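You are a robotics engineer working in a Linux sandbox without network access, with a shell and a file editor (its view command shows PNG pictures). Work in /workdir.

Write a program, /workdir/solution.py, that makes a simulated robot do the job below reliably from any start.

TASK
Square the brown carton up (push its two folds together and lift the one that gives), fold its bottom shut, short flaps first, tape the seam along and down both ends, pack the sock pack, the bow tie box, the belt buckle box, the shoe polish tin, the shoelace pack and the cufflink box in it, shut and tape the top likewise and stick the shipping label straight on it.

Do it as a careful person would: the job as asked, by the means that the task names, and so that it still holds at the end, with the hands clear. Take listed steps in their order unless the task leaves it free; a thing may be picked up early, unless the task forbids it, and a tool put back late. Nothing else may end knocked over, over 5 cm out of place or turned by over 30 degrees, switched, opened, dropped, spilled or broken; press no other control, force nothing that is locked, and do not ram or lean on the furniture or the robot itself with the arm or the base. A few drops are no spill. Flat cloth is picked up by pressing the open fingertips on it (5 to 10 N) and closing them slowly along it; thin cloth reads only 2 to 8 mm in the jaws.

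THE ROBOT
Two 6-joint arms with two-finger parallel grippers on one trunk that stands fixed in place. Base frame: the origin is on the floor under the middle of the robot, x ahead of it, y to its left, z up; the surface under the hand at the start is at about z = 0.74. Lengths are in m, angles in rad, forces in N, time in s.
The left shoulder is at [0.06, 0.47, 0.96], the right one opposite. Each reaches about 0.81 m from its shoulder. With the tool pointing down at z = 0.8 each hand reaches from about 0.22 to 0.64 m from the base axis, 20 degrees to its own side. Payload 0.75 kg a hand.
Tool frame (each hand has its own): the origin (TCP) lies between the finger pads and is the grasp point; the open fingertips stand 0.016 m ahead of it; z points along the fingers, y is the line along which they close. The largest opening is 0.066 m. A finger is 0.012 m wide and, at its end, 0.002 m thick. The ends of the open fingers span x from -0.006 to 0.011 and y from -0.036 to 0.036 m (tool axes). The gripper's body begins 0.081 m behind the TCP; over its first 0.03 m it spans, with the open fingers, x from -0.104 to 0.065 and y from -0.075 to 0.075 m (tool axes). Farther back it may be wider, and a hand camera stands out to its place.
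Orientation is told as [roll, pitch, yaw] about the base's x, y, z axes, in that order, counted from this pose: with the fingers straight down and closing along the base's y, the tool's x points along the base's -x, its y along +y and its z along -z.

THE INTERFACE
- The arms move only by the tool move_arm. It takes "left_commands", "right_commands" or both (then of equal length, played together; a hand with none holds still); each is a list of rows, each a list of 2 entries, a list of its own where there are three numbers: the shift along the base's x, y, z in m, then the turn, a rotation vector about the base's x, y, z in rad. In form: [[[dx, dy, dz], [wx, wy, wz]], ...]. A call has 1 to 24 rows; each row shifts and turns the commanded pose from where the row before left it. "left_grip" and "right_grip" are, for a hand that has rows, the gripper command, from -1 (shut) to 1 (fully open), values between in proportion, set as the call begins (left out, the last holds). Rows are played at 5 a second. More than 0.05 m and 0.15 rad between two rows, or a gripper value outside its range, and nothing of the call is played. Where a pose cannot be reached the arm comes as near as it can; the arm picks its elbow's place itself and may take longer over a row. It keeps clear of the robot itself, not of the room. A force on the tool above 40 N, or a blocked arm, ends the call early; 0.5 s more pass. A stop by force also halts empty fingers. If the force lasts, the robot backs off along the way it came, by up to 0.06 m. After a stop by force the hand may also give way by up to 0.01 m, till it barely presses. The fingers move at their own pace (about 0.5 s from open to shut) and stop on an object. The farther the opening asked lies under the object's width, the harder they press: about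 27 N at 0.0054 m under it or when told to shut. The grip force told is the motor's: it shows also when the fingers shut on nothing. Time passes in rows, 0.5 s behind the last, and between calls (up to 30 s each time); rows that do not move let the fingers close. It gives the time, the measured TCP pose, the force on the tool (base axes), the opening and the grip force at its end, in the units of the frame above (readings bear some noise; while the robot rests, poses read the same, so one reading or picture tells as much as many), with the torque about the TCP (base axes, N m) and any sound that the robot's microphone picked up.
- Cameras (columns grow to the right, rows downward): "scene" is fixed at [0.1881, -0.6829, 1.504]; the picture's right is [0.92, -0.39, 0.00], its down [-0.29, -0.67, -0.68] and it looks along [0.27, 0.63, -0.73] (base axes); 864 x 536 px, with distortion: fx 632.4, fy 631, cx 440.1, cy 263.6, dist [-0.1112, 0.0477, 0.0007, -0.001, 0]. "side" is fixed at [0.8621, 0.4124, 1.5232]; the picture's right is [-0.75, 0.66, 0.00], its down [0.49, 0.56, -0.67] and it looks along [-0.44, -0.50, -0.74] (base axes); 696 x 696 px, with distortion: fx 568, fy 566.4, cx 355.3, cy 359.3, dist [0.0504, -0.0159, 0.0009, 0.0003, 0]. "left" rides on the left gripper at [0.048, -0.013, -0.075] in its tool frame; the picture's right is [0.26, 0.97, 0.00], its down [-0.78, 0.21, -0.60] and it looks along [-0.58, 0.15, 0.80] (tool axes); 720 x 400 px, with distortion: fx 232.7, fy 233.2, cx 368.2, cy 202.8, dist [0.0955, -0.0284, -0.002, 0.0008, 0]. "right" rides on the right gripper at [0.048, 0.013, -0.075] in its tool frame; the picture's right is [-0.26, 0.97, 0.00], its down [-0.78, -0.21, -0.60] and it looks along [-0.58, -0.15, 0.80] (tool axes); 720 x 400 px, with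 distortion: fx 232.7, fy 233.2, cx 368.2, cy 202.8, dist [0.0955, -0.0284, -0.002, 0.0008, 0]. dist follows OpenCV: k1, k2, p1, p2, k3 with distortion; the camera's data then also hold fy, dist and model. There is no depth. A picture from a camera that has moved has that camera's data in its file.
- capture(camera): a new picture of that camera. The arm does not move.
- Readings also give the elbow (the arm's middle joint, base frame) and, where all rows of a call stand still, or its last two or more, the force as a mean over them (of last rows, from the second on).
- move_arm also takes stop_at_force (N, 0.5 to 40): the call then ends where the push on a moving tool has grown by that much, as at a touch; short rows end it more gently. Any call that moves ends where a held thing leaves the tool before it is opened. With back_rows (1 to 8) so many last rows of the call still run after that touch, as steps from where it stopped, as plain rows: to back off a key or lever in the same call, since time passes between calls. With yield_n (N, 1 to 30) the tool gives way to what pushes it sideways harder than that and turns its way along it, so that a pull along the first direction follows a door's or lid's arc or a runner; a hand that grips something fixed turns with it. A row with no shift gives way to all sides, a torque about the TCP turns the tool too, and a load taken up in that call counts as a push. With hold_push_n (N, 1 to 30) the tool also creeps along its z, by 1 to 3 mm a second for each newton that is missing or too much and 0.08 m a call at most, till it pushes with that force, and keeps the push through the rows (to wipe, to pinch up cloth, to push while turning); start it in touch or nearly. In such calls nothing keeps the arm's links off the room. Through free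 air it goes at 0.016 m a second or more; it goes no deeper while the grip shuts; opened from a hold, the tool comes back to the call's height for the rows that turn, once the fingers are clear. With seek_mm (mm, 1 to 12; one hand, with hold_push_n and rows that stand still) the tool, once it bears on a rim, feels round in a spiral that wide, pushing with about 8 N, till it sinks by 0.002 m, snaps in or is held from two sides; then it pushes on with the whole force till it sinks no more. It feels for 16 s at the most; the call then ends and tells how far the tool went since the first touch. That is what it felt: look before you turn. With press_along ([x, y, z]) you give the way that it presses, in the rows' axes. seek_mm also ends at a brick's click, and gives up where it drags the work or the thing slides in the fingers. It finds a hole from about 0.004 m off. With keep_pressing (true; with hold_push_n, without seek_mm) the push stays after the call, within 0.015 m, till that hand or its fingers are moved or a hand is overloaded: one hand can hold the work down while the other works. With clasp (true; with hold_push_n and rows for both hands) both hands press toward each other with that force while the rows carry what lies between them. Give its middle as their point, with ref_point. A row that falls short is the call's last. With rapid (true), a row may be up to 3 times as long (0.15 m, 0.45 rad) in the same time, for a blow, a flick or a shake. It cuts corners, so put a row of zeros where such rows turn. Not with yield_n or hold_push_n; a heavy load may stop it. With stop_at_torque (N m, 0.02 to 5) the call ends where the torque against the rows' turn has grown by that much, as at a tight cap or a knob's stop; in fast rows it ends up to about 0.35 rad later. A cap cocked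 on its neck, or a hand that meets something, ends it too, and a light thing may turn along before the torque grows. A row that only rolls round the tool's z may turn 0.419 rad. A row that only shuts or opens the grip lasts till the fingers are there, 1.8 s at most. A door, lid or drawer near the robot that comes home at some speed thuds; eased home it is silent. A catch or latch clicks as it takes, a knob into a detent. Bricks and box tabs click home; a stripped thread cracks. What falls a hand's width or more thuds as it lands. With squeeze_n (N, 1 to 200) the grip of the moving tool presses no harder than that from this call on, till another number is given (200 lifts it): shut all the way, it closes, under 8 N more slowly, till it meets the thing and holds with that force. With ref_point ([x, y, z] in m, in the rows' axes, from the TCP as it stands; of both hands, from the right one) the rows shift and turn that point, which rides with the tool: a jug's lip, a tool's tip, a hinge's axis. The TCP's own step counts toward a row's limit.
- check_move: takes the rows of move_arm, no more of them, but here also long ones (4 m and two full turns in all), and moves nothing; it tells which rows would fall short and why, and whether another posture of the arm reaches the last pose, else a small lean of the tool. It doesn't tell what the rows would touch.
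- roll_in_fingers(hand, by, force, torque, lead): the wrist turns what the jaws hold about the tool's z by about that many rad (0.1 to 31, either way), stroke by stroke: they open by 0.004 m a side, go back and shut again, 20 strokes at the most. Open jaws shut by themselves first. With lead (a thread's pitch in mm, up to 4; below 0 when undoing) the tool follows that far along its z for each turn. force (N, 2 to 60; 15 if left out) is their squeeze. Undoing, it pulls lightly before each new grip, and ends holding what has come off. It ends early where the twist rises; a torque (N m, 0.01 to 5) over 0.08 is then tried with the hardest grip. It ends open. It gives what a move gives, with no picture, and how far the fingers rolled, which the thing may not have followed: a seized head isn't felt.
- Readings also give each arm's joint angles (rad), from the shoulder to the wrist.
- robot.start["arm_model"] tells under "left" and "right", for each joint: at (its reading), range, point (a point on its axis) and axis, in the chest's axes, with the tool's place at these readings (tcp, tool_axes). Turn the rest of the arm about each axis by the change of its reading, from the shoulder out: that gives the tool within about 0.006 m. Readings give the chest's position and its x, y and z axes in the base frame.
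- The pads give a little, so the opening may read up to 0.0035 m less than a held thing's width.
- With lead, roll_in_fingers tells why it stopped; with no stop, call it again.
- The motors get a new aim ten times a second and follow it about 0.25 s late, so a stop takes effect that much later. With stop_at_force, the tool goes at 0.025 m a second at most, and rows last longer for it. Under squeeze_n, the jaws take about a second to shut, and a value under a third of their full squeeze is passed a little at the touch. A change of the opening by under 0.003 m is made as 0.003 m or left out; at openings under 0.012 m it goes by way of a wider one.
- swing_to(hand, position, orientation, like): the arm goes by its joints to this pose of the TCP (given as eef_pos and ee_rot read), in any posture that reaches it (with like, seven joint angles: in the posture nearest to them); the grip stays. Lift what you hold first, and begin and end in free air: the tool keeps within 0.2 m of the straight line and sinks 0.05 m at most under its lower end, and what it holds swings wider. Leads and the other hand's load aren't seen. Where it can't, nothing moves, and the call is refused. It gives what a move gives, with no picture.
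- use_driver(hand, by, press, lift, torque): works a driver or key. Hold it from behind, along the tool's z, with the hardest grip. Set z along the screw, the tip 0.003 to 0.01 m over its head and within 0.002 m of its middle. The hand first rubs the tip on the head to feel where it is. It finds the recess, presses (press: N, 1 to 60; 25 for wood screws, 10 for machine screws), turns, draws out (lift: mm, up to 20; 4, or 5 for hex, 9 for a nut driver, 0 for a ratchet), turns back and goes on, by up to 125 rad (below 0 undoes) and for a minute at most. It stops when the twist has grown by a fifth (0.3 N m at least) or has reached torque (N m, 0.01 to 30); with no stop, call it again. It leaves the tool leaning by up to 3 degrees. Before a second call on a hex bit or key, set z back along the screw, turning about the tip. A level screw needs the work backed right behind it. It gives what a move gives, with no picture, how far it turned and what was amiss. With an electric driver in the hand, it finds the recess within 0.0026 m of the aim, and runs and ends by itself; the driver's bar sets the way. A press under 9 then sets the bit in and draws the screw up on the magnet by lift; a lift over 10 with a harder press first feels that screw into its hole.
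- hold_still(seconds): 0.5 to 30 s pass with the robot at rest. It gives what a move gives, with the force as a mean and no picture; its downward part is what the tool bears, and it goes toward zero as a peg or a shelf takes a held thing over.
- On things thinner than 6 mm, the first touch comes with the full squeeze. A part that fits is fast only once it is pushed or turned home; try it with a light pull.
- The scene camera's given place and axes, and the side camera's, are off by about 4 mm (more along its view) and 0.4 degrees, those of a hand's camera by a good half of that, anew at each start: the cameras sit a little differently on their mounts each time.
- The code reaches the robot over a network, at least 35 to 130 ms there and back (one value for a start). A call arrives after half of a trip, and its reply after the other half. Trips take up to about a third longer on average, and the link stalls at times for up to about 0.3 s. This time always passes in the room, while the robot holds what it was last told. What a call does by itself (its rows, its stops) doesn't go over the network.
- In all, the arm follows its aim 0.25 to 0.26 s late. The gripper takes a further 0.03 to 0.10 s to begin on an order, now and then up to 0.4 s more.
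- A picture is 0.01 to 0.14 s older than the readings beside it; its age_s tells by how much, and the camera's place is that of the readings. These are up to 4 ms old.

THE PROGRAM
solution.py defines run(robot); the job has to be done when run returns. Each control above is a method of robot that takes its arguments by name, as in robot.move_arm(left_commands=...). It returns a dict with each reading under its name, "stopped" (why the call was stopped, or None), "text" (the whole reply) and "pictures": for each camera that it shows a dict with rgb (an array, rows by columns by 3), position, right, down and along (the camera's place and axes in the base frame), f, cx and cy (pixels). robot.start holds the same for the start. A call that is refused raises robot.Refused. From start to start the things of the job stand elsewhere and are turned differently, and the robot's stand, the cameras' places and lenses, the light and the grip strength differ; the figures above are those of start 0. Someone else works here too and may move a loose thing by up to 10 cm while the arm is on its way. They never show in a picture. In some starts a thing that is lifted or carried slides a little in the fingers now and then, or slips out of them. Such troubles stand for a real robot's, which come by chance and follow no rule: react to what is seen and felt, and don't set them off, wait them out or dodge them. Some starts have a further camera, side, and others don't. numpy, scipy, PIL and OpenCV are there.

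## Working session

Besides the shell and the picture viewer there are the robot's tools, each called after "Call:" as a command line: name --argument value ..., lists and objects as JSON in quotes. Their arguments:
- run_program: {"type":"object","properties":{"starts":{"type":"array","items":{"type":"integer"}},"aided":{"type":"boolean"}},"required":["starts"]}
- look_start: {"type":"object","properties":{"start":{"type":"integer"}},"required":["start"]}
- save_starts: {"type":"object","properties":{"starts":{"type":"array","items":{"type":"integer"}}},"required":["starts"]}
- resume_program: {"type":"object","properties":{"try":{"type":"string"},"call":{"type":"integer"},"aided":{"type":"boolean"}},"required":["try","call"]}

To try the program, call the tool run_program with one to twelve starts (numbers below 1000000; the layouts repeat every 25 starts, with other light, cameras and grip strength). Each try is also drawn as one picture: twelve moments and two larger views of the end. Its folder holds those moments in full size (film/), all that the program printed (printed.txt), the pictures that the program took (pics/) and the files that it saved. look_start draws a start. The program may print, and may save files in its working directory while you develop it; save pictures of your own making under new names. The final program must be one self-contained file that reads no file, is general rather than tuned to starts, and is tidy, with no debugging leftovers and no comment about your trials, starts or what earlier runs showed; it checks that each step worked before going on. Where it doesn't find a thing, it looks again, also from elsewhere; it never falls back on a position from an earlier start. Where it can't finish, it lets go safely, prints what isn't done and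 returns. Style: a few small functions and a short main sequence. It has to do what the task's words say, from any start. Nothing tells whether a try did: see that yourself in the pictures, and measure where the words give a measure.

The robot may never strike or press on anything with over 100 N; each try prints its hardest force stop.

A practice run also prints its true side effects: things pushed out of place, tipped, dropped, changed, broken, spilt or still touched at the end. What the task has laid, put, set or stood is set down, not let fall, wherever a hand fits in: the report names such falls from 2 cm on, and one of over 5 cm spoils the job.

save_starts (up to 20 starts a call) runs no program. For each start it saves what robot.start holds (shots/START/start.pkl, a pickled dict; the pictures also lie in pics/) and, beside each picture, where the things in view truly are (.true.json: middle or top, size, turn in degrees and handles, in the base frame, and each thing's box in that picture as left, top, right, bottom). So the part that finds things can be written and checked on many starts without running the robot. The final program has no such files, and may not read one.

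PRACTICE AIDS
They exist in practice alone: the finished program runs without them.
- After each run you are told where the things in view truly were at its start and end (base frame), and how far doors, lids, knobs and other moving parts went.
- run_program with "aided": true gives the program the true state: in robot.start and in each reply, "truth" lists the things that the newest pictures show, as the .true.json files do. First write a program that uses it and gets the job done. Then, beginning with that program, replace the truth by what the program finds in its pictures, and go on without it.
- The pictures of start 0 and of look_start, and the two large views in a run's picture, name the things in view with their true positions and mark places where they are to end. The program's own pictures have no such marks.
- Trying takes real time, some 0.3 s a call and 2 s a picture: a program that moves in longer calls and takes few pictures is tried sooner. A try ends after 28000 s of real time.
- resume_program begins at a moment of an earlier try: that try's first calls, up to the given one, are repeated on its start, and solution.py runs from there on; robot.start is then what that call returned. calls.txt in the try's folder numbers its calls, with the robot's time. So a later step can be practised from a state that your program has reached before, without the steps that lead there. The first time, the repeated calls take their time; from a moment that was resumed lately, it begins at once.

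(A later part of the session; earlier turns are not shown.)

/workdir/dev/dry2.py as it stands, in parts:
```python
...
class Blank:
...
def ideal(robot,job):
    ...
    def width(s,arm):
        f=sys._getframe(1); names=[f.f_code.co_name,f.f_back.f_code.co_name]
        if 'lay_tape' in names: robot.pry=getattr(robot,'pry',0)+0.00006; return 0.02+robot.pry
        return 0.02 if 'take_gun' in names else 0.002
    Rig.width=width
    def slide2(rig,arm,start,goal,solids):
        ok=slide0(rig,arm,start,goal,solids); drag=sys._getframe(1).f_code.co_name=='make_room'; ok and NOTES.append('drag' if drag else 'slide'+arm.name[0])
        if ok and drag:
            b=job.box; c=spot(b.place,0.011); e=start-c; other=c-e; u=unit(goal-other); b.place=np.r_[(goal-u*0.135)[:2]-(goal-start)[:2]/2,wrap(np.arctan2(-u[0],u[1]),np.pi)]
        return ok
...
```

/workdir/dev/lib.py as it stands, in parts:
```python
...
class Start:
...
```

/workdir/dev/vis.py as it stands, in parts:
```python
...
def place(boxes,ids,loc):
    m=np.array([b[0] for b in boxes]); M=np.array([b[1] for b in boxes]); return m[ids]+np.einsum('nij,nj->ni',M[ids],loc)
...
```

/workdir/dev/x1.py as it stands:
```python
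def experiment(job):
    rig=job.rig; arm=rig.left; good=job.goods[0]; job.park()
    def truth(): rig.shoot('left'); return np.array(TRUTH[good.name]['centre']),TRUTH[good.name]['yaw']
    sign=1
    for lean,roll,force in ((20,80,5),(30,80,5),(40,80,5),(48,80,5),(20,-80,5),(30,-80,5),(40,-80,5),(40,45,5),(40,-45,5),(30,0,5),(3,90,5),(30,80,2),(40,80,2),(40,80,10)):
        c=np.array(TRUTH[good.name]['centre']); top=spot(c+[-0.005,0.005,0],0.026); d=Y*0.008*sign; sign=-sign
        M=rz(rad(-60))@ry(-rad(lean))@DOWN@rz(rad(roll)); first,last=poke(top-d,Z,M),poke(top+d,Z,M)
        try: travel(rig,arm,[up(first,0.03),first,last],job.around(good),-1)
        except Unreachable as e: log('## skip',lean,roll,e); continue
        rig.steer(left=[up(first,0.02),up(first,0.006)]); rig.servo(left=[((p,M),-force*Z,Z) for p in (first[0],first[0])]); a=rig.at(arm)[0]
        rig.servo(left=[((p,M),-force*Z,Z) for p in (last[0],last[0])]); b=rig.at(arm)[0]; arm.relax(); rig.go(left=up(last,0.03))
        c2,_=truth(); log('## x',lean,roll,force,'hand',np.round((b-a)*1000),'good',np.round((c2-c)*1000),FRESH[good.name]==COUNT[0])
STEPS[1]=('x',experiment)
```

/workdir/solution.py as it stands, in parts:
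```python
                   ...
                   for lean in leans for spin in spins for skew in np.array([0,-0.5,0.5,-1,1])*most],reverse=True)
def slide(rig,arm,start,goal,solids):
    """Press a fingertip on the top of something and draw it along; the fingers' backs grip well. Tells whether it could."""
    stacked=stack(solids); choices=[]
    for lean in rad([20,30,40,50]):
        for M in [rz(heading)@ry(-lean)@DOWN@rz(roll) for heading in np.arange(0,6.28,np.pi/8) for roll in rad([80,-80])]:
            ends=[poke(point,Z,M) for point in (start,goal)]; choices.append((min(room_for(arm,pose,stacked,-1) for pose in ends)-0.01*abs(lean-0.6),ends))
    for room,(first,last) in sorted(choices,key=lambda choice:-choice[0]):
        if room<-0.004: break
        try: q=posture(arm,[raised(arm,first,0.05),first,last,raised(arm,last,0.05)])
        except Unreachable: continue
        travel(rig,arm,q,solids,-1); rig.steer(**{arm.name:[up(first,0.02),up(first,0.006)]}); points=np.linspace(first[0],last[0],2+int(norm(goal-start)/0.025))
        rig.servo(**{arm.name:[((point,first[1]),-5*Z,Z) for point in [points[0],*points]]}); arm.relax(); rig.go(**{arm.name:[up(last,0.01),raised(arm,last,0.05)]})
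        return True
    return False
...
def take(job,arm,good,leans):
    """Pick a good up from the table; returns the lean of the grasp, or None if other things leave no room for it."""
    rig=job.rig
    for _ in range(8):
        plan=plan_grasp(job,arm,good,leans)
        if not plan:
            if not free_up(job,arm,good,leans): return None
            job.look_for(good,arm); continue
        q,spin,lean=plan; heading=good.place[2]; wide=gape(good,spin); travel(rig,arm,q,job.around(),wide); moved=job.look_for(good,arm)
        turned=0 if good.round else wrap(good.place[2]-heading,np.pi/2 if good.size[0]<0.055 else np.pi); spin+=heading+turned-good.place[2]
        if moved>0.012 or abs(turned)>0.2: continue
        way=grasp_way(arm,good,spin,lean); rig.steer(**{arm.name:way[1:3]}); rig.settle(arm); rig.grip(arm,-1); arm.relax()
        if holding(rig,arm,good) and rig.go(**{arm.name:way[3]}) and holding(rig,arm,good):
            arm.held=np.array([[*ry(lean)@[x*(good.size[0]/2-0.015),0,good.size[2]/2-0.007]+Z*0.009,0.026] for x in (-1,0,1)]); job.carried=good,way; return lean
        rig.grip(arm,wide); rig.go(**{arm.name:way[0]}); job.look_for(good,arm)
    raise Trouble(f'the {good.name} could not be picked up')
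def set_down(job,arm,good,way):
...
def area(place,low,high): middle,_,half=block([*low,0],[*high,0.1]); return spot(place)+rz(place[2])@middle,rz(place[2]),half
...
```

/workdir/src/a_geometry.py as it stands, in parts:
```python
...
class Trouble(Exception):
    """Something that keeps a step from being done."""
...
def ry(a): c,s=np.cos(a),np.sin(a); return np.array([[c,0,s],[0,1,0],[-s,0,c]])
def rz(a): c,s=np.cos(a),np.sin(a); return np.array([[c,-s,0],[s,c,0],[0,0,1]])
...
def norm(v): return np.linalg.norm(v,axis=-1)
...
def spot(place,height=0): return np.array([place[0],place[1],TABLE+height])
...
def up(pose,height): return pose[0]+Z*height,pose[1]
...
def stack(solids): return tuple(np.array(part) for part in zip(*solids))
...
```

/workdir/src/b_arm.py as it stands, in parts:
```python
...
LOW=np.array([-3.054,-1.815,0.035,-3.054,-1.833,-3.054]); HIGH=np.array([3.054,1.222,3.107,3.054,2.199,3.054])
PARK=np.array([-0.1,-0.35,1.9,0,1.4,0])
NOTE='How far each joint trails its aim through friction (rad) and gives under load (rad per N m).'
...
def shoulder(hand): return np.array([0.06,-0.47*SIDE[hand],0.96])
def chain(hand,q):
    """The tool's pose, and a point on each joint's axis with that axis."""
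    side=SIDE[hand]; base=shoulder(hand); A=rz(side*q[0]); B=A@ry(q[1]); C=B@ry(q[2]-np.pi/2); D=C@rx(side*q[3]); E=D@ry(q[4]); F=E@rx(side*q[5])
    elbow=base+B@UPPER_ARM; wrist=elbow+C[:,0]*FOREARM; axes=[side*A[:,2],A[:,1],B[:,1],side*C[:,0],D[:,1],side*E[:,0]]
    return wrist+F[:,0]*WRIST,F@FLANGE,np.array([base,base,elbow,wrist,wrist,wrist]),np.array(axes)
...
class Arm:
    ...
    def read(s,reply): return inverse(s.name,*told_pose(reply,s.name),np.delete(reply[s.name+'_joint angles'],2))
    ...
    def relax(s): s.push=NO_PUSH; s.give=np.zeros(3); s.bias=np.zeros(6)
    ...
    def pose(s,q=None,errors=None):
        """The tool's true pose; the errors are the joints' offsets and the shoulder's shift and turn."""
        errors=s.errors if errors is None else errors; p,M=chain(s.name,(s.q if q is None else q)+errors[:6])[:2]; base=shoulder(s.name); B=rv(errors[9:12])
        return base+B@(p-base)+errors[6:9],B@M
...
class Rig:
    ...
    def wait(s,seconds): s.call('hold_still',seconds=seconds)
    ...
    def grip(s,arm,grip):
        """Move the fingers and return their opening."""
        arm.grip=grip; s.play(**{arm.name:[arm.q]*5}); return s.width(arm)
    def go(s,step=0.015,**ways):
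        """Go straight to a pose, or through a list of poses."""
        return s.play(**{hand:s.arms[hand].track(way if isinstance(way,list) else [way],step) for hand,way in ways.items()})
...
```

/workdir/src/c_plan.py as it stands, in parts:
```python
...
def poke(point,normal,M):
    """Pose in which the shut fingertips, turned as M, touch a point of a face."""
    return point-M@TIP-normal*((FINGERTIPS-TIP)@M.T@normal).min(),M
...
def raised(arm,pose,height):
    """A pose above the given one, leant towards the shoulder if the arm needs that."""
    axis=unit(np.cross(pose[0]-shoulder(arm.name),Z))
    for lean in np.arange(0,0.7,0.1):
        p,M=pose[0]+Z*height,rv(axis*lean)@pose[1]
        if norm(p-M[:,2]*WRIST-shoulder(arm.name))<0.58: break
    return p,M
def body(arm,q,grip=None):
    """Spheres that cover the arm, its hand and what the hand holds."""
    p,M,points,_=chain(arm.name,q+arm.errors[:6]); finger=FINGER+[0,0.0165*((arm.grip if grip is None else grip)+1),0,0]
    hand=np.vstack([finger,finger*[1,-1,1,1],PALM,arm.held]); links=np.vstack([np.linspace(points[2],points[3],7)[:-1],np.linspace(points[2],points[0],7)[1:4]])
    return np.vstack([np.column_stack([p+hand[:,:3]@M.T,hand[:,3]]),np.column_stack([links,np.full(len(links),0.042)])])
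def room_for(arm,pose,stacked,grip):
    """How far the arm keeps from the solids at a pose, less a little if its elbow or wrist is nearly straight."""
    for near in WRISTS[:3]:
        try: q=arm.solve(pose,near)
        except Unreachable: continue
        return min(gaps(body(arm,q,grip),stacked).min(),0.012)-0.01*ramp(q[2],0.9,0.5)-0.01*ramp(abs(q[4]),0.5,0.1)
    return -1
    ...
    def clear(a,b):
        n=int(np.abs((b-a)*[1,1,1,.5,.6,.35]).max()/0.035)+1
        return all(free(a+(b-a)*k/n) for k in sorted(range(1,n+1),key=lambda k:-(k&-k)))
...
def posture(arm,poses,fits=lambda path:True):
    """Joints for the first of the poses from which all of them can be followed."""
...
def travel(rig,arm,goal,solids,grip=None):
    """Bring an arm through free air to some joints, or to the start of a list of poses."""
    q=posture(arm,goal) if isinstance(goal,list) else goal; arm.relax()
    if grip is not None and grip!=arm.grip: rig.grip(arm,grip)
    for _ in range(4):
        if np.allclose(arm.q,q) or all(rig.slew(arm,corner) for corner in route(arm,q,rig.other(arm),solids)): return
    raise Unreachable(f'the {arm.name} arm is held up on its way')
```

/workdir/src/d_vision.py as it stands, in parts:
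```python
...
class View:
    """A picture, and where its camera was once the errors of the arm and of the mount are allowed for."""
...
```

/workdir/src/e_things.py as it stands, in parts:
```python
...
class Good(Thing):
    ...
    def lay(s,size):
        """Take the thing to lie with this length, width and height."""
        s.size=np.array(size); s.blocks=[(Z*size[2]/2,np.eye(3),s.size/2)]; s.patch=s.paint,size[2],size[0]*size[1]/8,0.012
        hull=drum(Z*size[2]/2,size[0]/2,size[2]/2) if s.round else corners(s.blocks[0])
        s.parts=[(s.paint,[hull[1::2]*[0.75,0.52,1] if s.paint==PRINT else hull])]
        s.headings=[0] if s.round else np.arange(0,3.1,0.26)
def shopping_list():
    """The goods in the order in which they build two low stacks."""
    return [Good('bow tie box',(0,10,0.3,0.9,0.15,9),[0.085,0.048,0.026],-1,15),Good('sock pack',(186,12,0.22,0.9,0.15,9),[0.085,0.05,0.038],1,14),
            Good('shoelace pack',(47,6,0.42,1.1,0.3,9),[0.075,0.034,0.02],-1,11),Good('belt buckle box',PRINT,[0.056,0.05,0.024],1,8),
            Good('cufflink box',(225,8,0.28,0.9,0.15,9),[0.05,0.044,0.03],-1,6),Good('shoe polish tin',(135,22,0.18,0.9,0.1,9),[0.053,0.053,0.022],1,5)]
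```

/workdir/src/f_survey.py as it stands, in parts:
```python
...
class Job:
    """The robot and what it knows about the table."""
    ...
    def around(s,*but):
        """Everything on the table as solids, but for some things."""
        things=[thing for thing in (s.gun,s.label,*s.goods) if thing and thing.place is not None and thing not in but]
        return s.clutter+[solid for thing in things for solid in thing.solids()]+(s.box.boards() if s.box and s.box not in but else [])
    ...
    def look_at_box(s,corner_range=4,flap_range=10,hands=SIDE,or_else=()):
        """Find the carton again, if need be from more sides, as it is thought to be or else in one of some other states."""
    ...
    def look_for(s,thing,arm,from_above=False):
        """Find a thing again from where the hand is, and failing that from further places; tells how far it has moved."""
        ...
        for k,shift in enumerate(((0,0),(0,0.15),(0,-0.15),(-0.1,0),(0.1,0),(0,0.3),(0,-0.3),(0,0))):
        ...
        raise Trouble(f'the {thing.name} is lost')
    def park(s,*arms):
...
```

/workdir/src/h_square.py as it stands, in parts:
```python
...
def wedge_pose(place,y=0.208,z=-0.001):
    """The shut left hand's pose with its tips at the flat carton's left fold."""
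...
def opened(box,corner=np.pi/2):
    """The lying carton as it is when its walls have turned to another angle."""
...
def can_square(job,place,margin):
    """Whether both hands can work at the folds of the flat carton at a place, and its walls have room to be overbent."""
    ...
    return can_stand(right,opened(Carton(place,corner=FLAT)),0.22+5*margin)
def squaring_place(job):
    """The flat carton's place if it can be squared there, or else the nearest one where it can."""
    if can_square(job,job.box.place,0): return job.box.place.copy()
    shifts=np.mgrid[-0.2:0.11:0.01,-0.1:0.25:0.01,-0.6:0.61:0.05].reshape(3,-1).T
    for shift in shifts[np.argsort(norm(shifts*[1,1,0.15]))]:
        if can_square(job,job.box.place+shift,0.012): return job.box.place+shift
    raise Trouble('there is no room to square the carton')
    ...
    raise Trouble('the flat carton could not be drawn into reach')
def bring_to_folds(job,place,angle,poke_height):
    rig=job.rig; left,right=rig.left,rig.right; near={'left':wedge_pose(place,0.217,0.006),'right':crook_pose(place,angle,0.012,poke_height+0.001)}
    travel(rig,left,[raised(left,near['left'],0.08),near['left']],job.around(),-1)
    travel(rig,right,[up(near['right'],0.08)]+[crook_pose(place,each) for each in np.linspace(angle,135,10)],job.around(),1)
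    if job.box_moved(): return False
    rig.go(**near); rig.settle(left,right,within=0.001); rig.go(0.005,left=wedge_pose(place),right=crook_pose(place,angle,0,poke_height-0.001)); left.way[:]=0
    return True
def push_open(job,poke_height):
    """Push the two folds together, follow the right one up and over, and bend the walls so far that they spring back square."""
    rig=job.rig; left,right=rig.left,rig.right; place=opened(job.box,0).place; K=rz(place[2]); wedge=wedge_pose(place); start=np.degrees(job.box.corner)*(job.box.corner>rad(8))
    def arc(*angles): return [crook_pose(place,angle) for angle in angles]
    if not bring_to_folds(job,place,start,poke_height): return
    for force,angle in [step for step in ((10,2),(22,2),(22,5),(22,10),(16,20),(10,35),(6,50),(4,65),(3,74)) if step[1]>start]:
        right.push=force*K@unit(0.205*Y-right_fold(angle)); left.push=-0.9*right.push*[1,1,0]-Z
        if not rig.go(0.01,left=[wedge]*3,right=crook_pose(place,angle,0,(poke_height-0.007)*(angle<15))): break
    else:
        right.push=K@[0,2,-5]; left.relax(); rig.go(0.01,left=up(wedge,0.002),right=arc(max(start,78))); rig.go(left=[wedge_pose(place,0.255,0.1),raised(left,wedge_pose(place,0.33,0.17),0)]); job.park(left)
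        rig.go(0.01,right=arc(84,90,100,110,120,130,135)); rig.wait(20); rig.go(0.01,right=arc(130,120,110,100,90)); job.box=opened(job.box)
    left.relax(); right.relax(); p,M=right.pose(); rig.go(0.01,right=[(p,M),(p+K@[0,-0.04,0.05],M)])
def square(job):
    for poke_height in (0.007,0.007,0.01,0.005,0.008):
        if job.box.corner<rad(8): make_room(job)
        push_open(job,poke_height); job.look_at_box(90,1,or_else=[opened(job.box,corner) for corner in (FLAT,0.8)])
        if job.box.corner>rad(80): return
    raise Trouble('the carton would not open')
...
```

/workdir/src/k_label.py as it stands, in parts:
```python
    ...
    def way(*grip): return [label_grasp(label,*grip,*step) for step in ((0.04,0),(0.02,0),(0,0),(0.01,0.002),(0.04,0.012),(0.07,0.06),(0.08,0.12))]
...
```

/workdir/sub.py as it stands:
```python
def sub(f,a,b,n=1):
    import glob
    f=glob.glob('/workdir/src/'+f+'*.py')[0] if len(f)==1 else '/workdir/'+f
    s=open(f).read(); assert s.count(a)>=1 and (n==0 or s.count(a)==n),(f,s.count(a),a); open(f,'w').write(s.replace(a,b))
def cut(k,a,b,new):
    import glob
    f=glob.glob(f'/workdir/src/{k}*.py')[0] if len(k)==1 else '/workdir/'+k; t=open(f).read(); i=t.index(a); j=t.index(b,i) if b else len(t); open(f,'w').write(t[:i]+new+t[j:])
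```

Call:
resume_program --try "073_start0" --call 68 --aided true

```text
start 0: the program ran to its end; ended at 288 s after 149 calls; force stops 0; side effects: none; picture: runs/074_start0/film.png
truly, at the start (base frame, m): brown carton middle [0.48, -0.085, 0.742], turned -90.0 degrees; sock pack middle [0.342, 0.129, 0.759], turned -67.0 degrees; brown carton inside top [0.433, -0.085, 0.828], turned -90.0 degrees; bow tie box middle [0.44, 0.12, 0.753], turned -92.0 degrees; belt buckle box middle [0.43, 0.212, 0.752], turned -29.0 degrees; shoe polish tin middle [0.523, 0.225, 0.751], turned -90.0 degrees; shoelace pack middle [0.51, 0.088, 0.75], turned 89.0 degrees; cufflink box middle [0.63, 0.07, 0.755], turned 119.0 degrees; shipping label middle [0.64, 0.175, 0.815], turned -90.0 degrees; brown carton front bottom flap middle [0.384, -0.085, 0.742], turned to 0.0 degrees (shut 90.0, open 0.0); brown carton left bottom flap middle [0.388, -0.05, 0.749], turned to 0.0 degrees (shut 90.0, open 0.0); small sail middle [0.405, 0.332, 0.779], turned -90.0 degrees; brown carton back bottom flap middle [0.384, -0.255, 0.752], turned to 0.0 degrees (shut 90.0, open 0.0); brown carton left wall middle [0.48, -0.05, 0.749], turned to 2.0 degrees (shut 90.0, open 0.0); brown carton right bottom flap middle [0.388, -0.29, 0.745], turned to -0.0 degrees (shut 90.0, open 0.0); small sail middle [0.405, 0.387, 0.779], turned -90.0 degrees
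truly, at the end (base frame, m): brown carton middle [0.48, -0.085, 0.742], turned -90.0 degrees; sock pack middle [0.342, 0.129, 0.759], turned -67.0 degrees; brown carton inside top [0.433, -0.085, 0.828], turned -90.0 degrees; bow tie box middle [0.494, 0.142, 0.753], turned -82.0 degrees; belt buckle box middle [0.428, 0.225, 0.752], turned -21.0 degrees; shoe polish tin middle [0.523, 0.225, 0.751], turned -90.0 degrees; shoelace pack middle [0.537, 0.075, 0.75], turned 64.0 degrees; cufflink box middle [0.63, 0.07, 0.755], turned 119.0 degrees; shipping label middle [0.64, 0.175, 0.815], turned -90.0 degrees; topmast middle [0.54, 0.305, 0.783], turned -70.0 degrees; small sail middle [0.405, 0.332, 0.779], turned -90.0 degrees; label feeder middle [0.666, 0.175, 0.777], turned -90.0 degrees; brown carton left wall middle [0.48, -0.05, 0.749], turned to 2.0 degrees (shut 90.0, open 0.0); topmast middle [0.54, 0.365, 0.783], turned -80.0 degrees; brown carton left bottom flap middle [0.388, -0.05, 0.749], turned to 0.0 degrees (shut 90.0, open 0.0); brown carton left top flap middle [0.572, -0.05, 0.749], turned to 0.0 degrees (shut 90.0, open 0.0)
truly, parts that move: brown carton front bottom flap turns from 90 (shut) to 0 (open) degrees: 0 at the start, 0 to 0 on the way, 0 at the end; brown carton left bottom flap turns from 90 (shut) to 0 (open) degrees: 0 at the start, 0 to 0 on the way, 0 at the end; brown carton back bottom flap turns from 90 (shut) to 0 (open) degrees: 0 at the start, 0 to 0 on the way, 0 at the end; brown carton left wall turns from 90 (shut) to 0 (open) degrees: 2 at the start, 2 to 2 on the way, 2 at the end; brown carton right bottom flap turns from 90 (shut) to 0 (open) degrees: -0 at the start, -0 to -0 on the way, -0 at the end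; brown carton back wall turns from 90 (shut) to 0 (open) degrees: 178 at the start, 178 to 178 on the way, 178 at the end; brown carton right wall turns from 90 (shut) to 0 (open) degrees: 2 at the start, 2 to 2 on the way, 2 at the end; brown carton back top flap turns from 90 (shut) to 0 (open) degrees: 0 at the start, 0 to 0 on the way, 0 at the end
done 1
```

```bash
cd /workdir; ./lg 074
```

```text
runs/074_start0
## STEP 1 x at call 68 0s
## x 20 80 5 hand [ 5. 15.  0.] good [ 8. 14.  0.] True
## x 30 80 5 hand [ 12. -12.   0.] good [ 10. -14.   0.] True
## x 40 80 5 hand [-4. 15.  0.] good [-1. 15.  0.] True
## x 48 80 5 hand [ -3. -15.  -0.] good [-1. -1.  0.] True
## x 20 -80 5 hand [ 3. 15.  1.] good [ 4. 16.  0.] True
## x 30 -80 5 hand [12. -9.  1.] good [ 10. -14.   0.] True
## x 40 -80 5 hand [ 2. 22.  0.] good [ 4. 21.  0.] True
## x 40 45 5 hand [  4. -11.   0.] good [  4. -15.   0.] True
## x 40 -45 5 hand [-3. 16.  0.] good [-2. 17.  0.] True
## x 30 0 5 hand [  9. -14.   0.] good [  6. -17.   0.] True
## x 3 90 5 hand [-0. 11.  0.] good [ 1. 16.  0.] True
## x 30 80 2 hand [  7. -19.   1.] good [  8. -19.   0.] True
## x 40 80 2 hand [-1. 18. -0.] good [ 0. 18.  0.] True
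## x 40 80 10 hand [ 7. -9.  0.] good [  3. -15.   0.] True
## END at call 217 61s
```

```bash
cd /workdir; cat > dev/g5.py <<'E'
exec(open('/workdir/dev/lib.py').read())
for k in range(25):
    r=Start(k); job=Job(r); v=View(job.rig,'scene',r.start['pictures']['scene']); out=[]
    T=np.array([[x,y,z] for x in (0.25,0.4,0.55) for y in (-0.3,-0.15,0,0.15,0.3) for z in (0.75,0.95)])
    for arm in job.rig.arms.values():
        o=[]
        for yaw in (0.3,-0.1,-0.5,-0.9,-1.3):
            B=body(arm,np.r_[yaw,PARK[1:]]); D=(T-v.position)/norm(T-v.position)[:,None]; rel=B[:,:3]-v.position; d=norm(np.cross(rel[:,None],D[None]))-B[:,3:]
            o.append(int((d.min(0)<0).sum()))
        out.append(o)
    print(k,v.position,v.axes[:,2],v.focus[0].round(),out,'side' in r.start['pictures'])
E
python3 dev/g5.py
```

```text
0 [ 0.188 -0.683  1.504] [ 0.267  0.627 -0.732] 632.0 [[0, 0, 0, 0, 0], [18, 14, 5, 0, 0]] True
1 [-0.048  0.38   1.538] [ 0.483 -0.45  -0.751] 534.0 [[0, 0, 0, 0, 0], [0, 0, 0, 0, 0]] True
2 [0.01  0.193 1.642] [ 0.39  -0.435 -0.812] 537.0 [[0, 0, 0, 0, 0], [0, 0, 0, 0, 0]] True
3 [ 0.321 -0.756  1.571] [ 0.114  0.708 -0.696] 436.0 [[0, 0, 0, 0, 0], [8, 8, 1, 0, 0]] True
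4 [ 0.255 -0.686  1.62 ] [ 0.171  0.596 -0.784] 538.0 [[0, 0, 0, 0, 0], [8, 7, 1, 0, 0]] True
5 [ 0.062 -0.758  1.434] [ 0.447  0.641 -0.624] 636.0 [[0, 0, 0, 0, 0], [15, 19, 19, 19, 9]] True
6 [-0.157  0.791  2.024] [ 0.399 -0.452 -0.798] 656.0 [[6, 5, 2, 1, 2], [0, 0, 0, 0, 0]] True
7 [ 0.249 -0.838  1.398] [ 0.245  0.731 -0.637] 651.0 [[0, 0, 0, 0, 0], [10, 15, 20, 6, 0]] True
8 [ 0.139 -0.78   1.437] [ 0.393  0.664 -0.636] 576.0 [[0, 0, 0, 0, 0], [13, 21, 21, 12, 0]] True
9 [ 0.247 -0.913  1.528] [ 0.25   0.671 -0.698] 582.0 [[0, 0, 0, 0, 0], [12, 14, 11, 3, 0]] True
10 [ 0.362 -0.751  1.517] [ 0.128  0.688 -0.714] 502.0 [[0, 0, 0, 0, 0], [8, 9, 1, 0, 0]] True
11 [ 0.369 -0.773  1.428] [ 0.121  0.761 -0.638] 550.0 [[0, 0, 0, 0, 0], [7, 15, 3, 0, 0]] True
12 [0.808 0.781 1.633] [-0.364 -0.689 -0.626] 656.0 [[0, 0, 0, 0, 0], [0, 0, 0, 0, 0]] True
13 [0.342 0.871 1.68 ] [ 0.049 -0.741 -0.67 ] 656.0 [[6, 6, 3, 0, 0], [0, 0, 0, 0, 0]] True
14 [ 0.246 -0.783  1.451] [ 0.279  0.706 -0.651] 550.0 [[0, 0, 0, 0, 0], [13, 20, 16, 1, 0]] True
15 [0.297 0.921 1.617] [ 0.059 -0.758 -0.649] 656.0 [[9, 9, 5, 0, 0], [0, 0, 0, 0, 0]] True
16 [ 0.367 -0.814  1.544] [ 0.125  0.697 -0.706] 559.0 [[0, 0, 0, 0, 0], [9, 9, 2, 0, 0]] True
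17 [-0.219  0.275  1.403] [ 0.632 -0.435 -0.641] 656.0 [[0, 0, 0, 0, 0], [0, 0, 0, 0, 0]] True
18 [0.128 0.633 1.383] [ 0.396 -0.669 -0.629] 570.0 [[17, 19, 20, 6, 0], [0, 0, 0, 0, 0]] True
19 [ 0.305 -0.717  1.622] [ 0.164  0.579 -0.799] 515.0 [[0, 0, 0, 0, 0], [8, 6, 1, 0, 0]] True
20 [ 0.296 -0.755  1.459] [ 0.175  0.73  -0.661] 539.0 [[0, 0, 0, 0, 0], [16, 16, 7, 0, 0]] True
21 [ 0.141 -0.79   1.333] [ 0.318  0.768 -0.556] 616.0 [[0, 0, 0, 0, 0], [7, 7, 12, 25, 13]] True
22 [ 0.269 -0.634  1.569] [ 0.206  0.607 -0.768] 538.0 [[0, 0, 0, 0, 0], [11, 7, 0, 0, 0]] True
23 [0.279 0.697 1.379] [ 0.118 -0.788 -0.604] 609.0 [[14, 24, 16, 0, 0], [0, 0, 0, 0, 0]] True
24 [-0.026  0.404  1.599] [ 0.437 -0.438 -0.785] 560.0 [[1, 0, 0, 0, 0], [0, 0, 0, 0, 0]] True
```

```bash
cd /workdir; cat > dev/g5.py <<'E'
exec(open('/workdir/dev/lib.py').read())
import itertools
P=[np.array(Start(k).start['pictures']['scene']['position']) for k in range(25)]; job=Job(Start(0))
T=np.array([[x,y,z] for x in (0.25,0.4,0.55) for y in (-0.3,-0.15,0,0.15,0.3) for z in (0.75,0.95)]); res=[]
for q0,q1,q2,q4 in itertools.product((0.2,-0.1,-0.5,-0.9,-1.3),(-1.3,-1.0,-0.7,-0.35),(1.9,2.2,2.5,2.8),(0.6,1.0,1.4)):
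    q=np.array([q0,q1,q2,0,q4,0]); n=np.zeros(25,int); p,M,pts,_=chain('right',q)
    if p[2]<0.97 or norm((p-shoulder('right'))[:2])<0.2: continue
    for arm in job.rig.arms.values():
        B=body(arm,q)
        for k,c in enumerate(P):
            D=(T-c)/norm(T-c)[:,None]; n[k]+=((norm(np.cross((B[:,:3]-c)[:,None],D[None]))-B[:,3:]).min(0)<0).sum()
    res.append((n.sum(),n.max(),q,p,pts[2],n))
for r in sorted(res,key=lambda r:r[0])[:6]+[r for r in sorted(res,key=lambda r:r[0]) if r[2][0]>-0.6][:6]: print(*r)
E
python3 dev/g5.py
```

```text
0 0 [-1.3 -0.7  2.5  0.   0.6  0. ] [ 0.135 -0.739  1.012] [ 0.02  -0.328  1.228] [0 0 0 0 0 0 0 0 0 0 0 0 0 0 0 0 0 0 0 0 0 0 0 0 0]
0 0 [-1.3 -0.7  2.5  0.   1.   0. ] [ 0.117 -0.674  0.971] [ 0.02  -0.328  1.228] [0 0 0 0 0 0 0 0 0 0 0 0 0 0 0 0 0 0 0 0 0 0 0 0 0]
5 3 [-1.3  -0.35  2.2   0.    0.6   0.  ] [ 0.159 -0.825  1.026] [ 0.047 -0.425  1.262] [0 0 0 0 0 3 2 0 0 0 0 0 0 0 0 0 0 0 0 0 0 0 0 0 0]
5 3 [-1.3  -0.35  2.2   0.    1.    0.  ] [ 0.14  -0.758  0.988] [ 0.047 -0.425  1.262] [0 0 0 0 0 3 2 0 0 0 0 0 0 0 0 0 0 0 0 0 0 0 0 0 0]
5 3 [-1.3  -0.35  2.2   0.    1.4   0.  ] [ 0.119 -0.682  0.981] [ 0.047 -0.425  1.262] [0 0 0 0 0 3 2 0 0 0 0 0 0 0 0 0 0 0 0 0 0 0 0 0 0]
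7 6 [-1.3 -1.   2.5  0.   0.6  0. ] [ 0.127 -0.712  1.093] [ 0.001 -0.258  1.172] [0 0 0 0 0 0 0 0 0 0 0 0 0 0 0 0 0 6 0 0 0 1 0 0 0]
25 9 [ 0.2 -1.   1.9  0.   0.6  0. ] [ 0.27  -0.427  1.373] [-0.156 -0.514  1.172] [9 0 0 0 4 0 7 0 0 0 0 0 0 0 0 1 0 0 0 0 0 0 3 0 1]
31 12 [-0.5 -0.7  2.5  0.   1.   0. ] [ 0.245 -0.571  0.971] [-0.07  -0.399  1.228] [ 1  0  0  0  0  5  1  2  3  1  0  0  0  0  1  1  0  0  3  0  0 12  0  1  0]
36 16 [-0.1 -1.   1.9  0.   0.6  0. ] [ 0.273 -0.491  1.373] [-0.159 -0.448  1.172] [16  0  0  0  4  1  7  0  1  0  0  0  0  0  0  1  0  0  3  0  0  0  3  0  0]
40 9 [ 0.2 -1.   1.9  0.   1.   0. ] [ 0.26  -0.43   1.294] [-0.156 -0.514  1.172] [7 0 0 0 1 4 6 0 5 2 0 0 0 0 2 2 0 0 9 0 0 0 1 0 1]
43 13 [-0.5 -0.7  2.5  0.   0.6  0. ] [ 0.305 -0.604  1.012] [-0.07  -0.399  1.228] [ 1  0  0  0  0  6  1  4  5  2  0  1  0  1  2  1  1  0  3  0  1 13  0  1  0]
47 17 [-0.5 -1.   1.9  0.   0.6  0. ] [ 0.248 -0.573  1.373] [-0.133 -0.364  1.172] [15  0  0  0  2  3  5  0  4  0  0  0  0  0  0  0  0  0 17  0  0  0  1  0  0]
```

```bash
cd /workdir; cat > /tmp/e.py <<'E'
exec(open('/workdir/sub.py').read())
sub('b','PARK=np.array([-0.1,-0.35,1.9,0,1.4,0])','PARK=np.array([-1.3,-0.6,2.35,0,0.7,0])')
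cut('h','        right.push=K@[0,2,-5]; left.relax()','    left.relax(); right.relax(); p,M=right.pose()','''        right.push=K@[0,6,-11]; rig.go(0.01,right=arc(*[max(start,77)]*3)); left.relax()
        rig.go(left=[up(wedge,0.002),wedge_pose(place,0.255,0.1),raised(left,wedge_pose(place,0.33,0.17),0)]); job.park(left)
        for push,angles in (([0,3,-12],(84,90)),([0,2,-5],(100,110,115)),([0,2,-5],(125,135))): right.push=K@push; rig.go(0.01,right=arc(*angles))
        rig.wait(20); rig.go(0.01,right=arc(130,120,110,100,90)); job.box=opened(job.box)
''')
sub('h',"travel(rig,right,[up(near['right'],0.08)]+","travel(rig,right,[raised(right,near['right'],0.06),near['right']]+")
sub('h',"if job.box.corner<rad(8): make_room(job)","if job.box.corner<rad(30): make_room(job)")
cut('h','def squaring_place','def bring_to_folds','''def squaring_place(job,place):
    """The flat carton's place if it can be squared there, or else the nearest one where it can."""
    if can_square(job,place,0): return place
    shifts=np.mgrid[-0.2:0.11:0.01,-0.1:0.25:0.01,-0.6:0.61:0.05].reshape(3,-1).T
    for shift in shifts[np.argsort(norm(shifts*[1,1,0.15]))]:
        if can_square(job,place+shift,0.012): return place+shift
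    raise Trouble('there is no room to square the carton')
def make_room(job):
    """Put the goods out of the way and draw the flat carton to where it can be squared."""
    box=job.box; here=opened(box,0).place; goal=squaring_place(job,here); zone=[area(place,[-0.145,-0.205],[0.145,0.215]) for place in np.linspace(here,goal,4)]
    zone+=[area(goal,[-0.145,0],[0.145,0.25]),area(goal,[-0.04,0],[0.04,0.285])]
    clear(job,zone+[area(STOOD,[-0.11,-0.14],[0.11,0.14])])
    for _ in range(8):
        here=opened(box,0).place; pulls=[[spot(place,0.011)+rz(place[2])@Y*0.135*end for place in (here,goal)] for end in (1,-1)]
        start,end=max(pulls,key=lambda pull:norm(pull[1]-pull[0])+5*(pull[1]-pull[0])@(pull[0]-spot(here,0.011))*(norm(pull[1]-pull[0])>0.012))
        if norm(end-start)<0.02 and can_square(job,here,0): return
        if not slide(job.rig,job.rig.right,start,end,job.around(box)): break
        box.place[:2]+=(end-start)[:2]/2; job.look_at_box(0.1+20*(box.corner>rad(5)),0.1,['right'])
    raise Trouble('the flat carton could not be drawn into reach')
''')
cut('g','def slide','    for room,(first','''def slide(rig,arm,start,goal,solids):
    """Press the shut fingertips on the top of something and draw it along; tells whether the arm could do that."""
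    stacked=stack(solids); choices=[]
    for lean,roll in rad([(10,80),(20,80),(30,80),(38,80),(30,45),(40,45),(48,45)]):
        for M in [rz(heading)@ry(-lean)@DOWN@rz(side*roll) for heading in np.arange(0,6.28,np.pi/8) for side in (1,-1)]:
            ends=[poke(point,Z,M) for point in (start,goal)]; choices.append((min(room_for(arm,pose,stacked,-1) for pose in ends)-0.012*abs(lean-0.45),ends))
''')
sub('g',"if room<-0.004: break\n        try: q=posture(arm,[raised(arm,first","if room<-0.006: break\n        try: q=posture(arm,[raised(arm,first")
sub('g',"""        rig.grip(arm,wide); rig.go(**{arm.name:way[0]}); job.look_for(good,arm)
""","""        good.take_width(rig.width(arm)+0.002); rig.grip(arm,wide); rig.go(**{arm.name:way[0]}); job.look_for(good,arm)
""")
sub('e','''        s.headings=[0] if s.round else np.arange(0,3.1,0.26)
''','''        s.headings=[0] if s.round else np.arange(0,3.1,0.26)
    def take_width(s,width):
        """If the jaws have found it as wide as it should be high, it has tipped on to its side."""
        if abs(width-s.size[2])<0.004 and not s.round: s.lay(s.size[[0,2,1]])
''')
E
python3 /tmp/e.py; ./dry
```

```text
0 ok {'aside': 4, 'slidel': 1} 770 9s
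1 ok {'aside': 2, 'drag': 2, 'slidel': 1} 769 7s
2 9 pack the goods: there is no room to grasp the belt buckle box @pack>stow>make_way {'aside': 7, 'slider': 1} 520 11s
3 ok {'aside': 3, 'drag': 1} 756 9s
4 ok {'aside': 3, 'drag': 2} 781 9s
5 ok {'aside': 4, 'slidel': 1} 776 12s
6 ok {'aside': 2, 'drag': 2} 756 10s
7 ok {'aside': 4, 'slidel': 1} 783 13s
8 ok {'aside': 3} 750 10s
9 1 square the carton: there is no room to put the shoe polish tin aside @square>make_room>clear><genexpr> {'aside': 4} 54 5s
10 ok {'aside': 3, 'slidel': 2} 761 11s
11 9 pack the goods: there is no room to grasp the shoelace pack @pack>stow>make_way {'aside': 3} 417 6s
12 ok {'aside': 3} 745 11s
13 ok {'drag': 1, 'aside': 3} 771 10s
14 ok {'drag': 1, 'slidel': 1, 'aside': 2} 757 8s
15 ok {'aside': 2} 726 7s
16 ok {'drag': 1, 'aside': 3} 760 8s
17 ok {'aside': 3} 744 8s
18 ok {'drag': 1, 'aside': 2} 738 7s
19 ok {'drag': 1, 'slidel': 1, 'aside': 4} 788 9s
20 ok {'slidel': 1, 'aside': 2} 739 8s
21 ok {'slidel': 1, 'aside': 3} 748 9s
22 ok {'slidel': 1, 'aside': 3} 758 8s
23 ok {'aside': 3} 749 9s
24 ok {'slidel': 1, 'aside': 2} 740 9s
```

```bash
cd /workdir; ./mk
```

```text
(no output)
```

Call:
run_program --starts '[0]' --aided true

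```text
start 0: the program ran to its end; ended at 1671 s after 838 calls; force stops 0; side effects: none; picture: runs/075_start0/film.png
truly, at the start (base frame, m): brown carton middle [0.48, -0.085, 0.742], turned -90.0 degrees; sock pack middle [0.342, 0.129, 0.759], turned -67.0 degrees; brown carton inside top [0.433, -0.085, 0.828], turned -90.0 degrees; bow tie box middle [0.44, 0.12, 0.753], turned -92.0 degrees; belt buckle box middle [0.43, 0.212, 0.752], turned -29.0 degrees; shoe polish tin middle [0.523, 0.225, 0.751], turned -90.0 degrees; shoelace pack middle [0.51, 0.088, 0.75], turned 89.0 degrees; cufflink box middle [0.63, 0.07, 0.755], turned 119.0 degrees; shipping label middle [0.64, 0.175, 0.815], turned -90.0 degrees; brown carton front bottom flap middle [0.384, -0.085, 0.742], turned to 0.0 degrees (shut 90.0, open 0.0); brown carton left bottom flap middle [0.388, -0.05, 0.749], turned to 0.0 degrees (shut 90.0, open 0.0); small sail middle [0.405, 0.332, 0.779], turned -90.0 degrees; brown carton back bottom flap middle [0.384, -0.255, 0.752], turned to 0.0 degrees (shut 90.0, open 0.0); brown carton left wall middle [0.48, -0.05, 0.749], turned to 2.0 degrees (shut 90.0, open 0.0); brown carton right bottom flap middle [0.388, -0.29, 0.745], turned to -0.0 degrees (shut 90.0, open 0.0); small sail middle [0.405, 0.387, 0.779], turned -90.0 degrees
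truly, at the end (base frame, m): brown carton middle [0.435, -0.005, 0.795], turned -35.0 degrees; sock pack middle [0.402, -0.04, 0.765], turned 146.0 degrees; brown carton inside top [0.385, -0.077, 0.748], turned -35.0 degrees; bow tie box middle [0.36, -0.106, 0.771], turned -35.0 degrees; belt buckle box middle [0.43, 0.212, 0.752], turned -29.0 degrees; shoe polish tin middle [0.523, 0.225, 0.751], turned -90.0 degrees; shoelace pack middle [0.361, -0.103, 0.805], turned 145.0 degrees; cufflink box middle [0.63, 0.415, 0.762], turned 4.0 degrees; shipping label middle [0.64, 0.175, 0.815], turned -90.0 degrees; lifeboat middle [0.355, 0.715, 0.748], turned -100.0 degrees; ship cabin middle [0.37, 0.865, 0.759], turned -82.0 degrees; model cannon middle [0.356, 0.582, 0.751], turned -115.0 degrees; large sail middle [0.405, 0.982, 0.784], turned -90.0 degrees
truly, parts that move: brown carton front bottom flap turns from 90 (shut) to 0 (open) degrees: 0 at the start, -38.2 to 90.7 on the way, 90.3 at the end; brown carton left bottom flap turns from 90 (shut) to 0 (open) degrees: 0 at the start, 0 to 160 on the way, 90 at the end; brown carton back bottom flap turns from 90 (shut) to 0 (open) degrees: 0 at the start, -42.8 to 90.6 on the way, 90.2 at the end; brown carton left wall turns from 90 (shut) to 0 (open) degrees: 2 at the start, 2 to 93.2 on the way, 90.2 at the end; brown carton right bottom flap turns from 90 (shut) to 0 (open) degrees: -0 at the start, -0 to 163.5 on the way, 90 at the end; brown carton back wall turns from 90 (shut) to 0 (open) degrees: 178 at the start, 45 to 178 on the way, 89.8 at the end; brown carton right wall turns from 90 (shut) to 0 (open) degrees: 2 at the start, 2 to 135 on the way, 90.2 at the end; brown carton back top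 flap turns from 90 (shut) to 0 (open) degrees: 0 at the start, -37.7 to 0.7 on the way, -15.6 at the end
FAILED 9 pack the goods Unreachable('the left hand cannot reach [0.43 0.21 0.8 ]')
```

```bash
cd /workdir; cat > ls2 <<'E'
#!/bin/bash
# ls2 RUN : short summary
cd /workdir; ./lg $1 | grep -v -E ' (take|put_aside|free_up|set_down True|moved False|roll_(up|down) True|slide True) ' | awk '!(/ERR/ && !/ box [0-9]/ && !/ cal / && /True 0\.[4-9]/)' | sed 's/([^|]*\], \(-\?[0-9.]*\), [0-9]*) //; s/ \+/ /g; s/0\.\([0-9]\)/.\1/g' | cut -c1-${W:-170}
E
chmod +x ls2; ./ls2 075
```

```text
runs/075_start0
## STEP 0 find the things at call 0 0s
## 39 cal True .95 6s n=15 [ .478 -.166 .001] ERR [-2 4 0] .1 
## STEP 1 square the carton at call 72 67s
## TROUBLE 218 Trouble('the cufflink box could not be picked up') do>square>make_room>clear><genexpr>>g>put_aside>g>take
## 237 box 205844 L .99 2s [ .478 -.166] .0 c2 [ 1 0 1 -1] ERR [-2 4 0] .0 | wall 2 bot 0 0 0 -0 top 0 0 0 -0
## 267 box 155819 L .86 1s [ .477 -.165] .3 c2 [ 1 0 1 -1] ERR [-3 5 0] .3 | wall 2 bot 0 0 0 -0 top 0 0 . -0
## 267 moved False
## 304 box 202856 L .92 2s [ .472 -.093] .8 c93 [ 1 1 -1 1] ERR [-2 4 0] -.2 | wall 93 bot 0 -0 0 0 top 0 0 0 0
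## 304 box 202856 L .92 2s [ .472 -.093] .8 c93 [ 1 1 -1 0] ERR [-2 4 0] -.2 | wall 93 bot 0 -0 0 0 top 0 0 0 0
## 304 box 0 L .19 2s [ .478 -.14 ] .0 c46 [0 0 0 0] ERR [ 3 20 0] -1.0 | wall 93 bot 0 -0 0 0 top 0 0 0 0
## STEP 2 stand it bottom up at call 304 243s
## 335 box 174107 U .77 2s [ .385 -.144] 5.0 c89 [-1 2 4 0] ERR [1 5 0] -.0 | wall 88 bot 0 -0 1 0 top 1 . . 0
## 335 box 0 L .18 2s [ .472 -.093] .8 c93 [ 1 1 -1 1] ERR [174 66 36] -4.2 | wall 88 bot 0 -0 1 0 top 1 . . 0
## STEP 3 spread the bottom flaps at call 335 272s
## 369 box 186805 U .73 2s [ .389 -.074] 54.7 c87 [-15 0 -18 11] ERR [0 4 0] .7 | wall 88 bot -16 -0 -19 0 top 0 . . .
## STEP 4 fold the bottom shut at call 369 301s
## 413 box 176988 U .72 2s [ .385 -.075] 56.6 c88 [-14 94 -21 93] ERR [-4 3 0] .6 | wall 88 bot -16 95 -19 97 top 0 -0 . 0
## 448 box 143081 U .73 2s [ .382 -.077] 57.1 c89 [53 94 49 93] ERR [-2 4 0] .1 | wall 90 bot 52 95 51 97 top 2 . . .
## STEP 5 tape the bottom at call 448 359s
## 465 box 88770 U .77 1s [ .38 -.076] 58.6 c90 [88 94 91 93] ERR [0 5 0] 1.6 | wall 90 bot 91 95 90 97 top 2 -0 0 .
## 478 seat [ .178 -.006 .001] .45
 !! 537 ['heard: snap']
## 566 box 144766 U .80 2s [ .375 -.068] 6.2 c91 [78 94 85 93] ERR [-1 4 0] .2 | wall 90 bot 91 96 91 97 top 1 -0 . 0
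## 572 tape_gaps 3 0s
## 577 tape_gaps 1 0s
## 582 tape_gaps 1 0s
## 588 tape_gaps 1 0s
## 593 tape_gaps 0 0s
## STEP 6 lay it down at call 593 487s
## 632 box 164701 L .86 2s [ .432 -.074] 11.1 c90 [5 2 2 1] ERR [-3 4 0] .1 | wall 90 bot 90 94 90 95 top 1 1 0 0
## 632 box 0 U .42 2s [ .375 -.068] 6.2 c91 [78 94 85 93] ERR [-19 86 -36] 49.2 | wall 90 bot 90 94 90 95 top 1 1 0 0
## STEP 7 stand it top up at call 632 517s
 !! 636 ["right hand out of reach, approached as far as the arm can: row 3 (row 3: the arm would meet the robot's body; short by .004 m and .017 rad)"]
637 !! refused swing_to it found no way there; nothing moved
## 661 box 150643 U .87 1s [ .385 -.147] 4.9 c90 [0 3 3 0] ERR [0 5 1] -.1 | wall 90 bot 90 . 90 94 top -0 1 0 0
## 661 box 144297 L .51 2s [ .433 -.147] 5.2 c89 [ 6 -1 -11 4] ERR [-40 -1 -53] .2 | wall 90 bot 90 . 90 94 top -0 1 0 0
## STEP 8 spread the top flaps at call 661 545s
## 694 box 161869 U .82 2s [ .383 -.073] 55.7 c89 [-13 1 -18 0] ERR [-2 3 1] .7 | wall 90 bot 90 . 90 . top -19 1 -16 0
## STEP 9 pack the goods at call 694 574s
## TROUBLE 780 Unreachable('the left hand cannot reach [.43 .21 .8 ]') do>pack>stow>g>take>steer>servo>go>track>follow>solve
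## 799 box 161094 U .84 2s [ .382 -.073] 55.6 c89 [-13 2 -18 1] ERR [-3 3 1] .6 | wall 90 bot 90 90 90 . top -19 1 -16 0
## FAILED 9 pack the goods Unreachable('the left hand cannot reach [.43 .21 .8 ]') 
## TROUBLE 833 Unreachable('the left hand cannot reach [.43 .21 .8 ]') run>do>pack>stow>g>take>steer>servo>go>track>follow>solve
 File "solution.py", line 145, in go
 File "solution.py", line 105, in track
 File "solution.py", line 89, in follow
 File "solution.py", line 84, in solve
```

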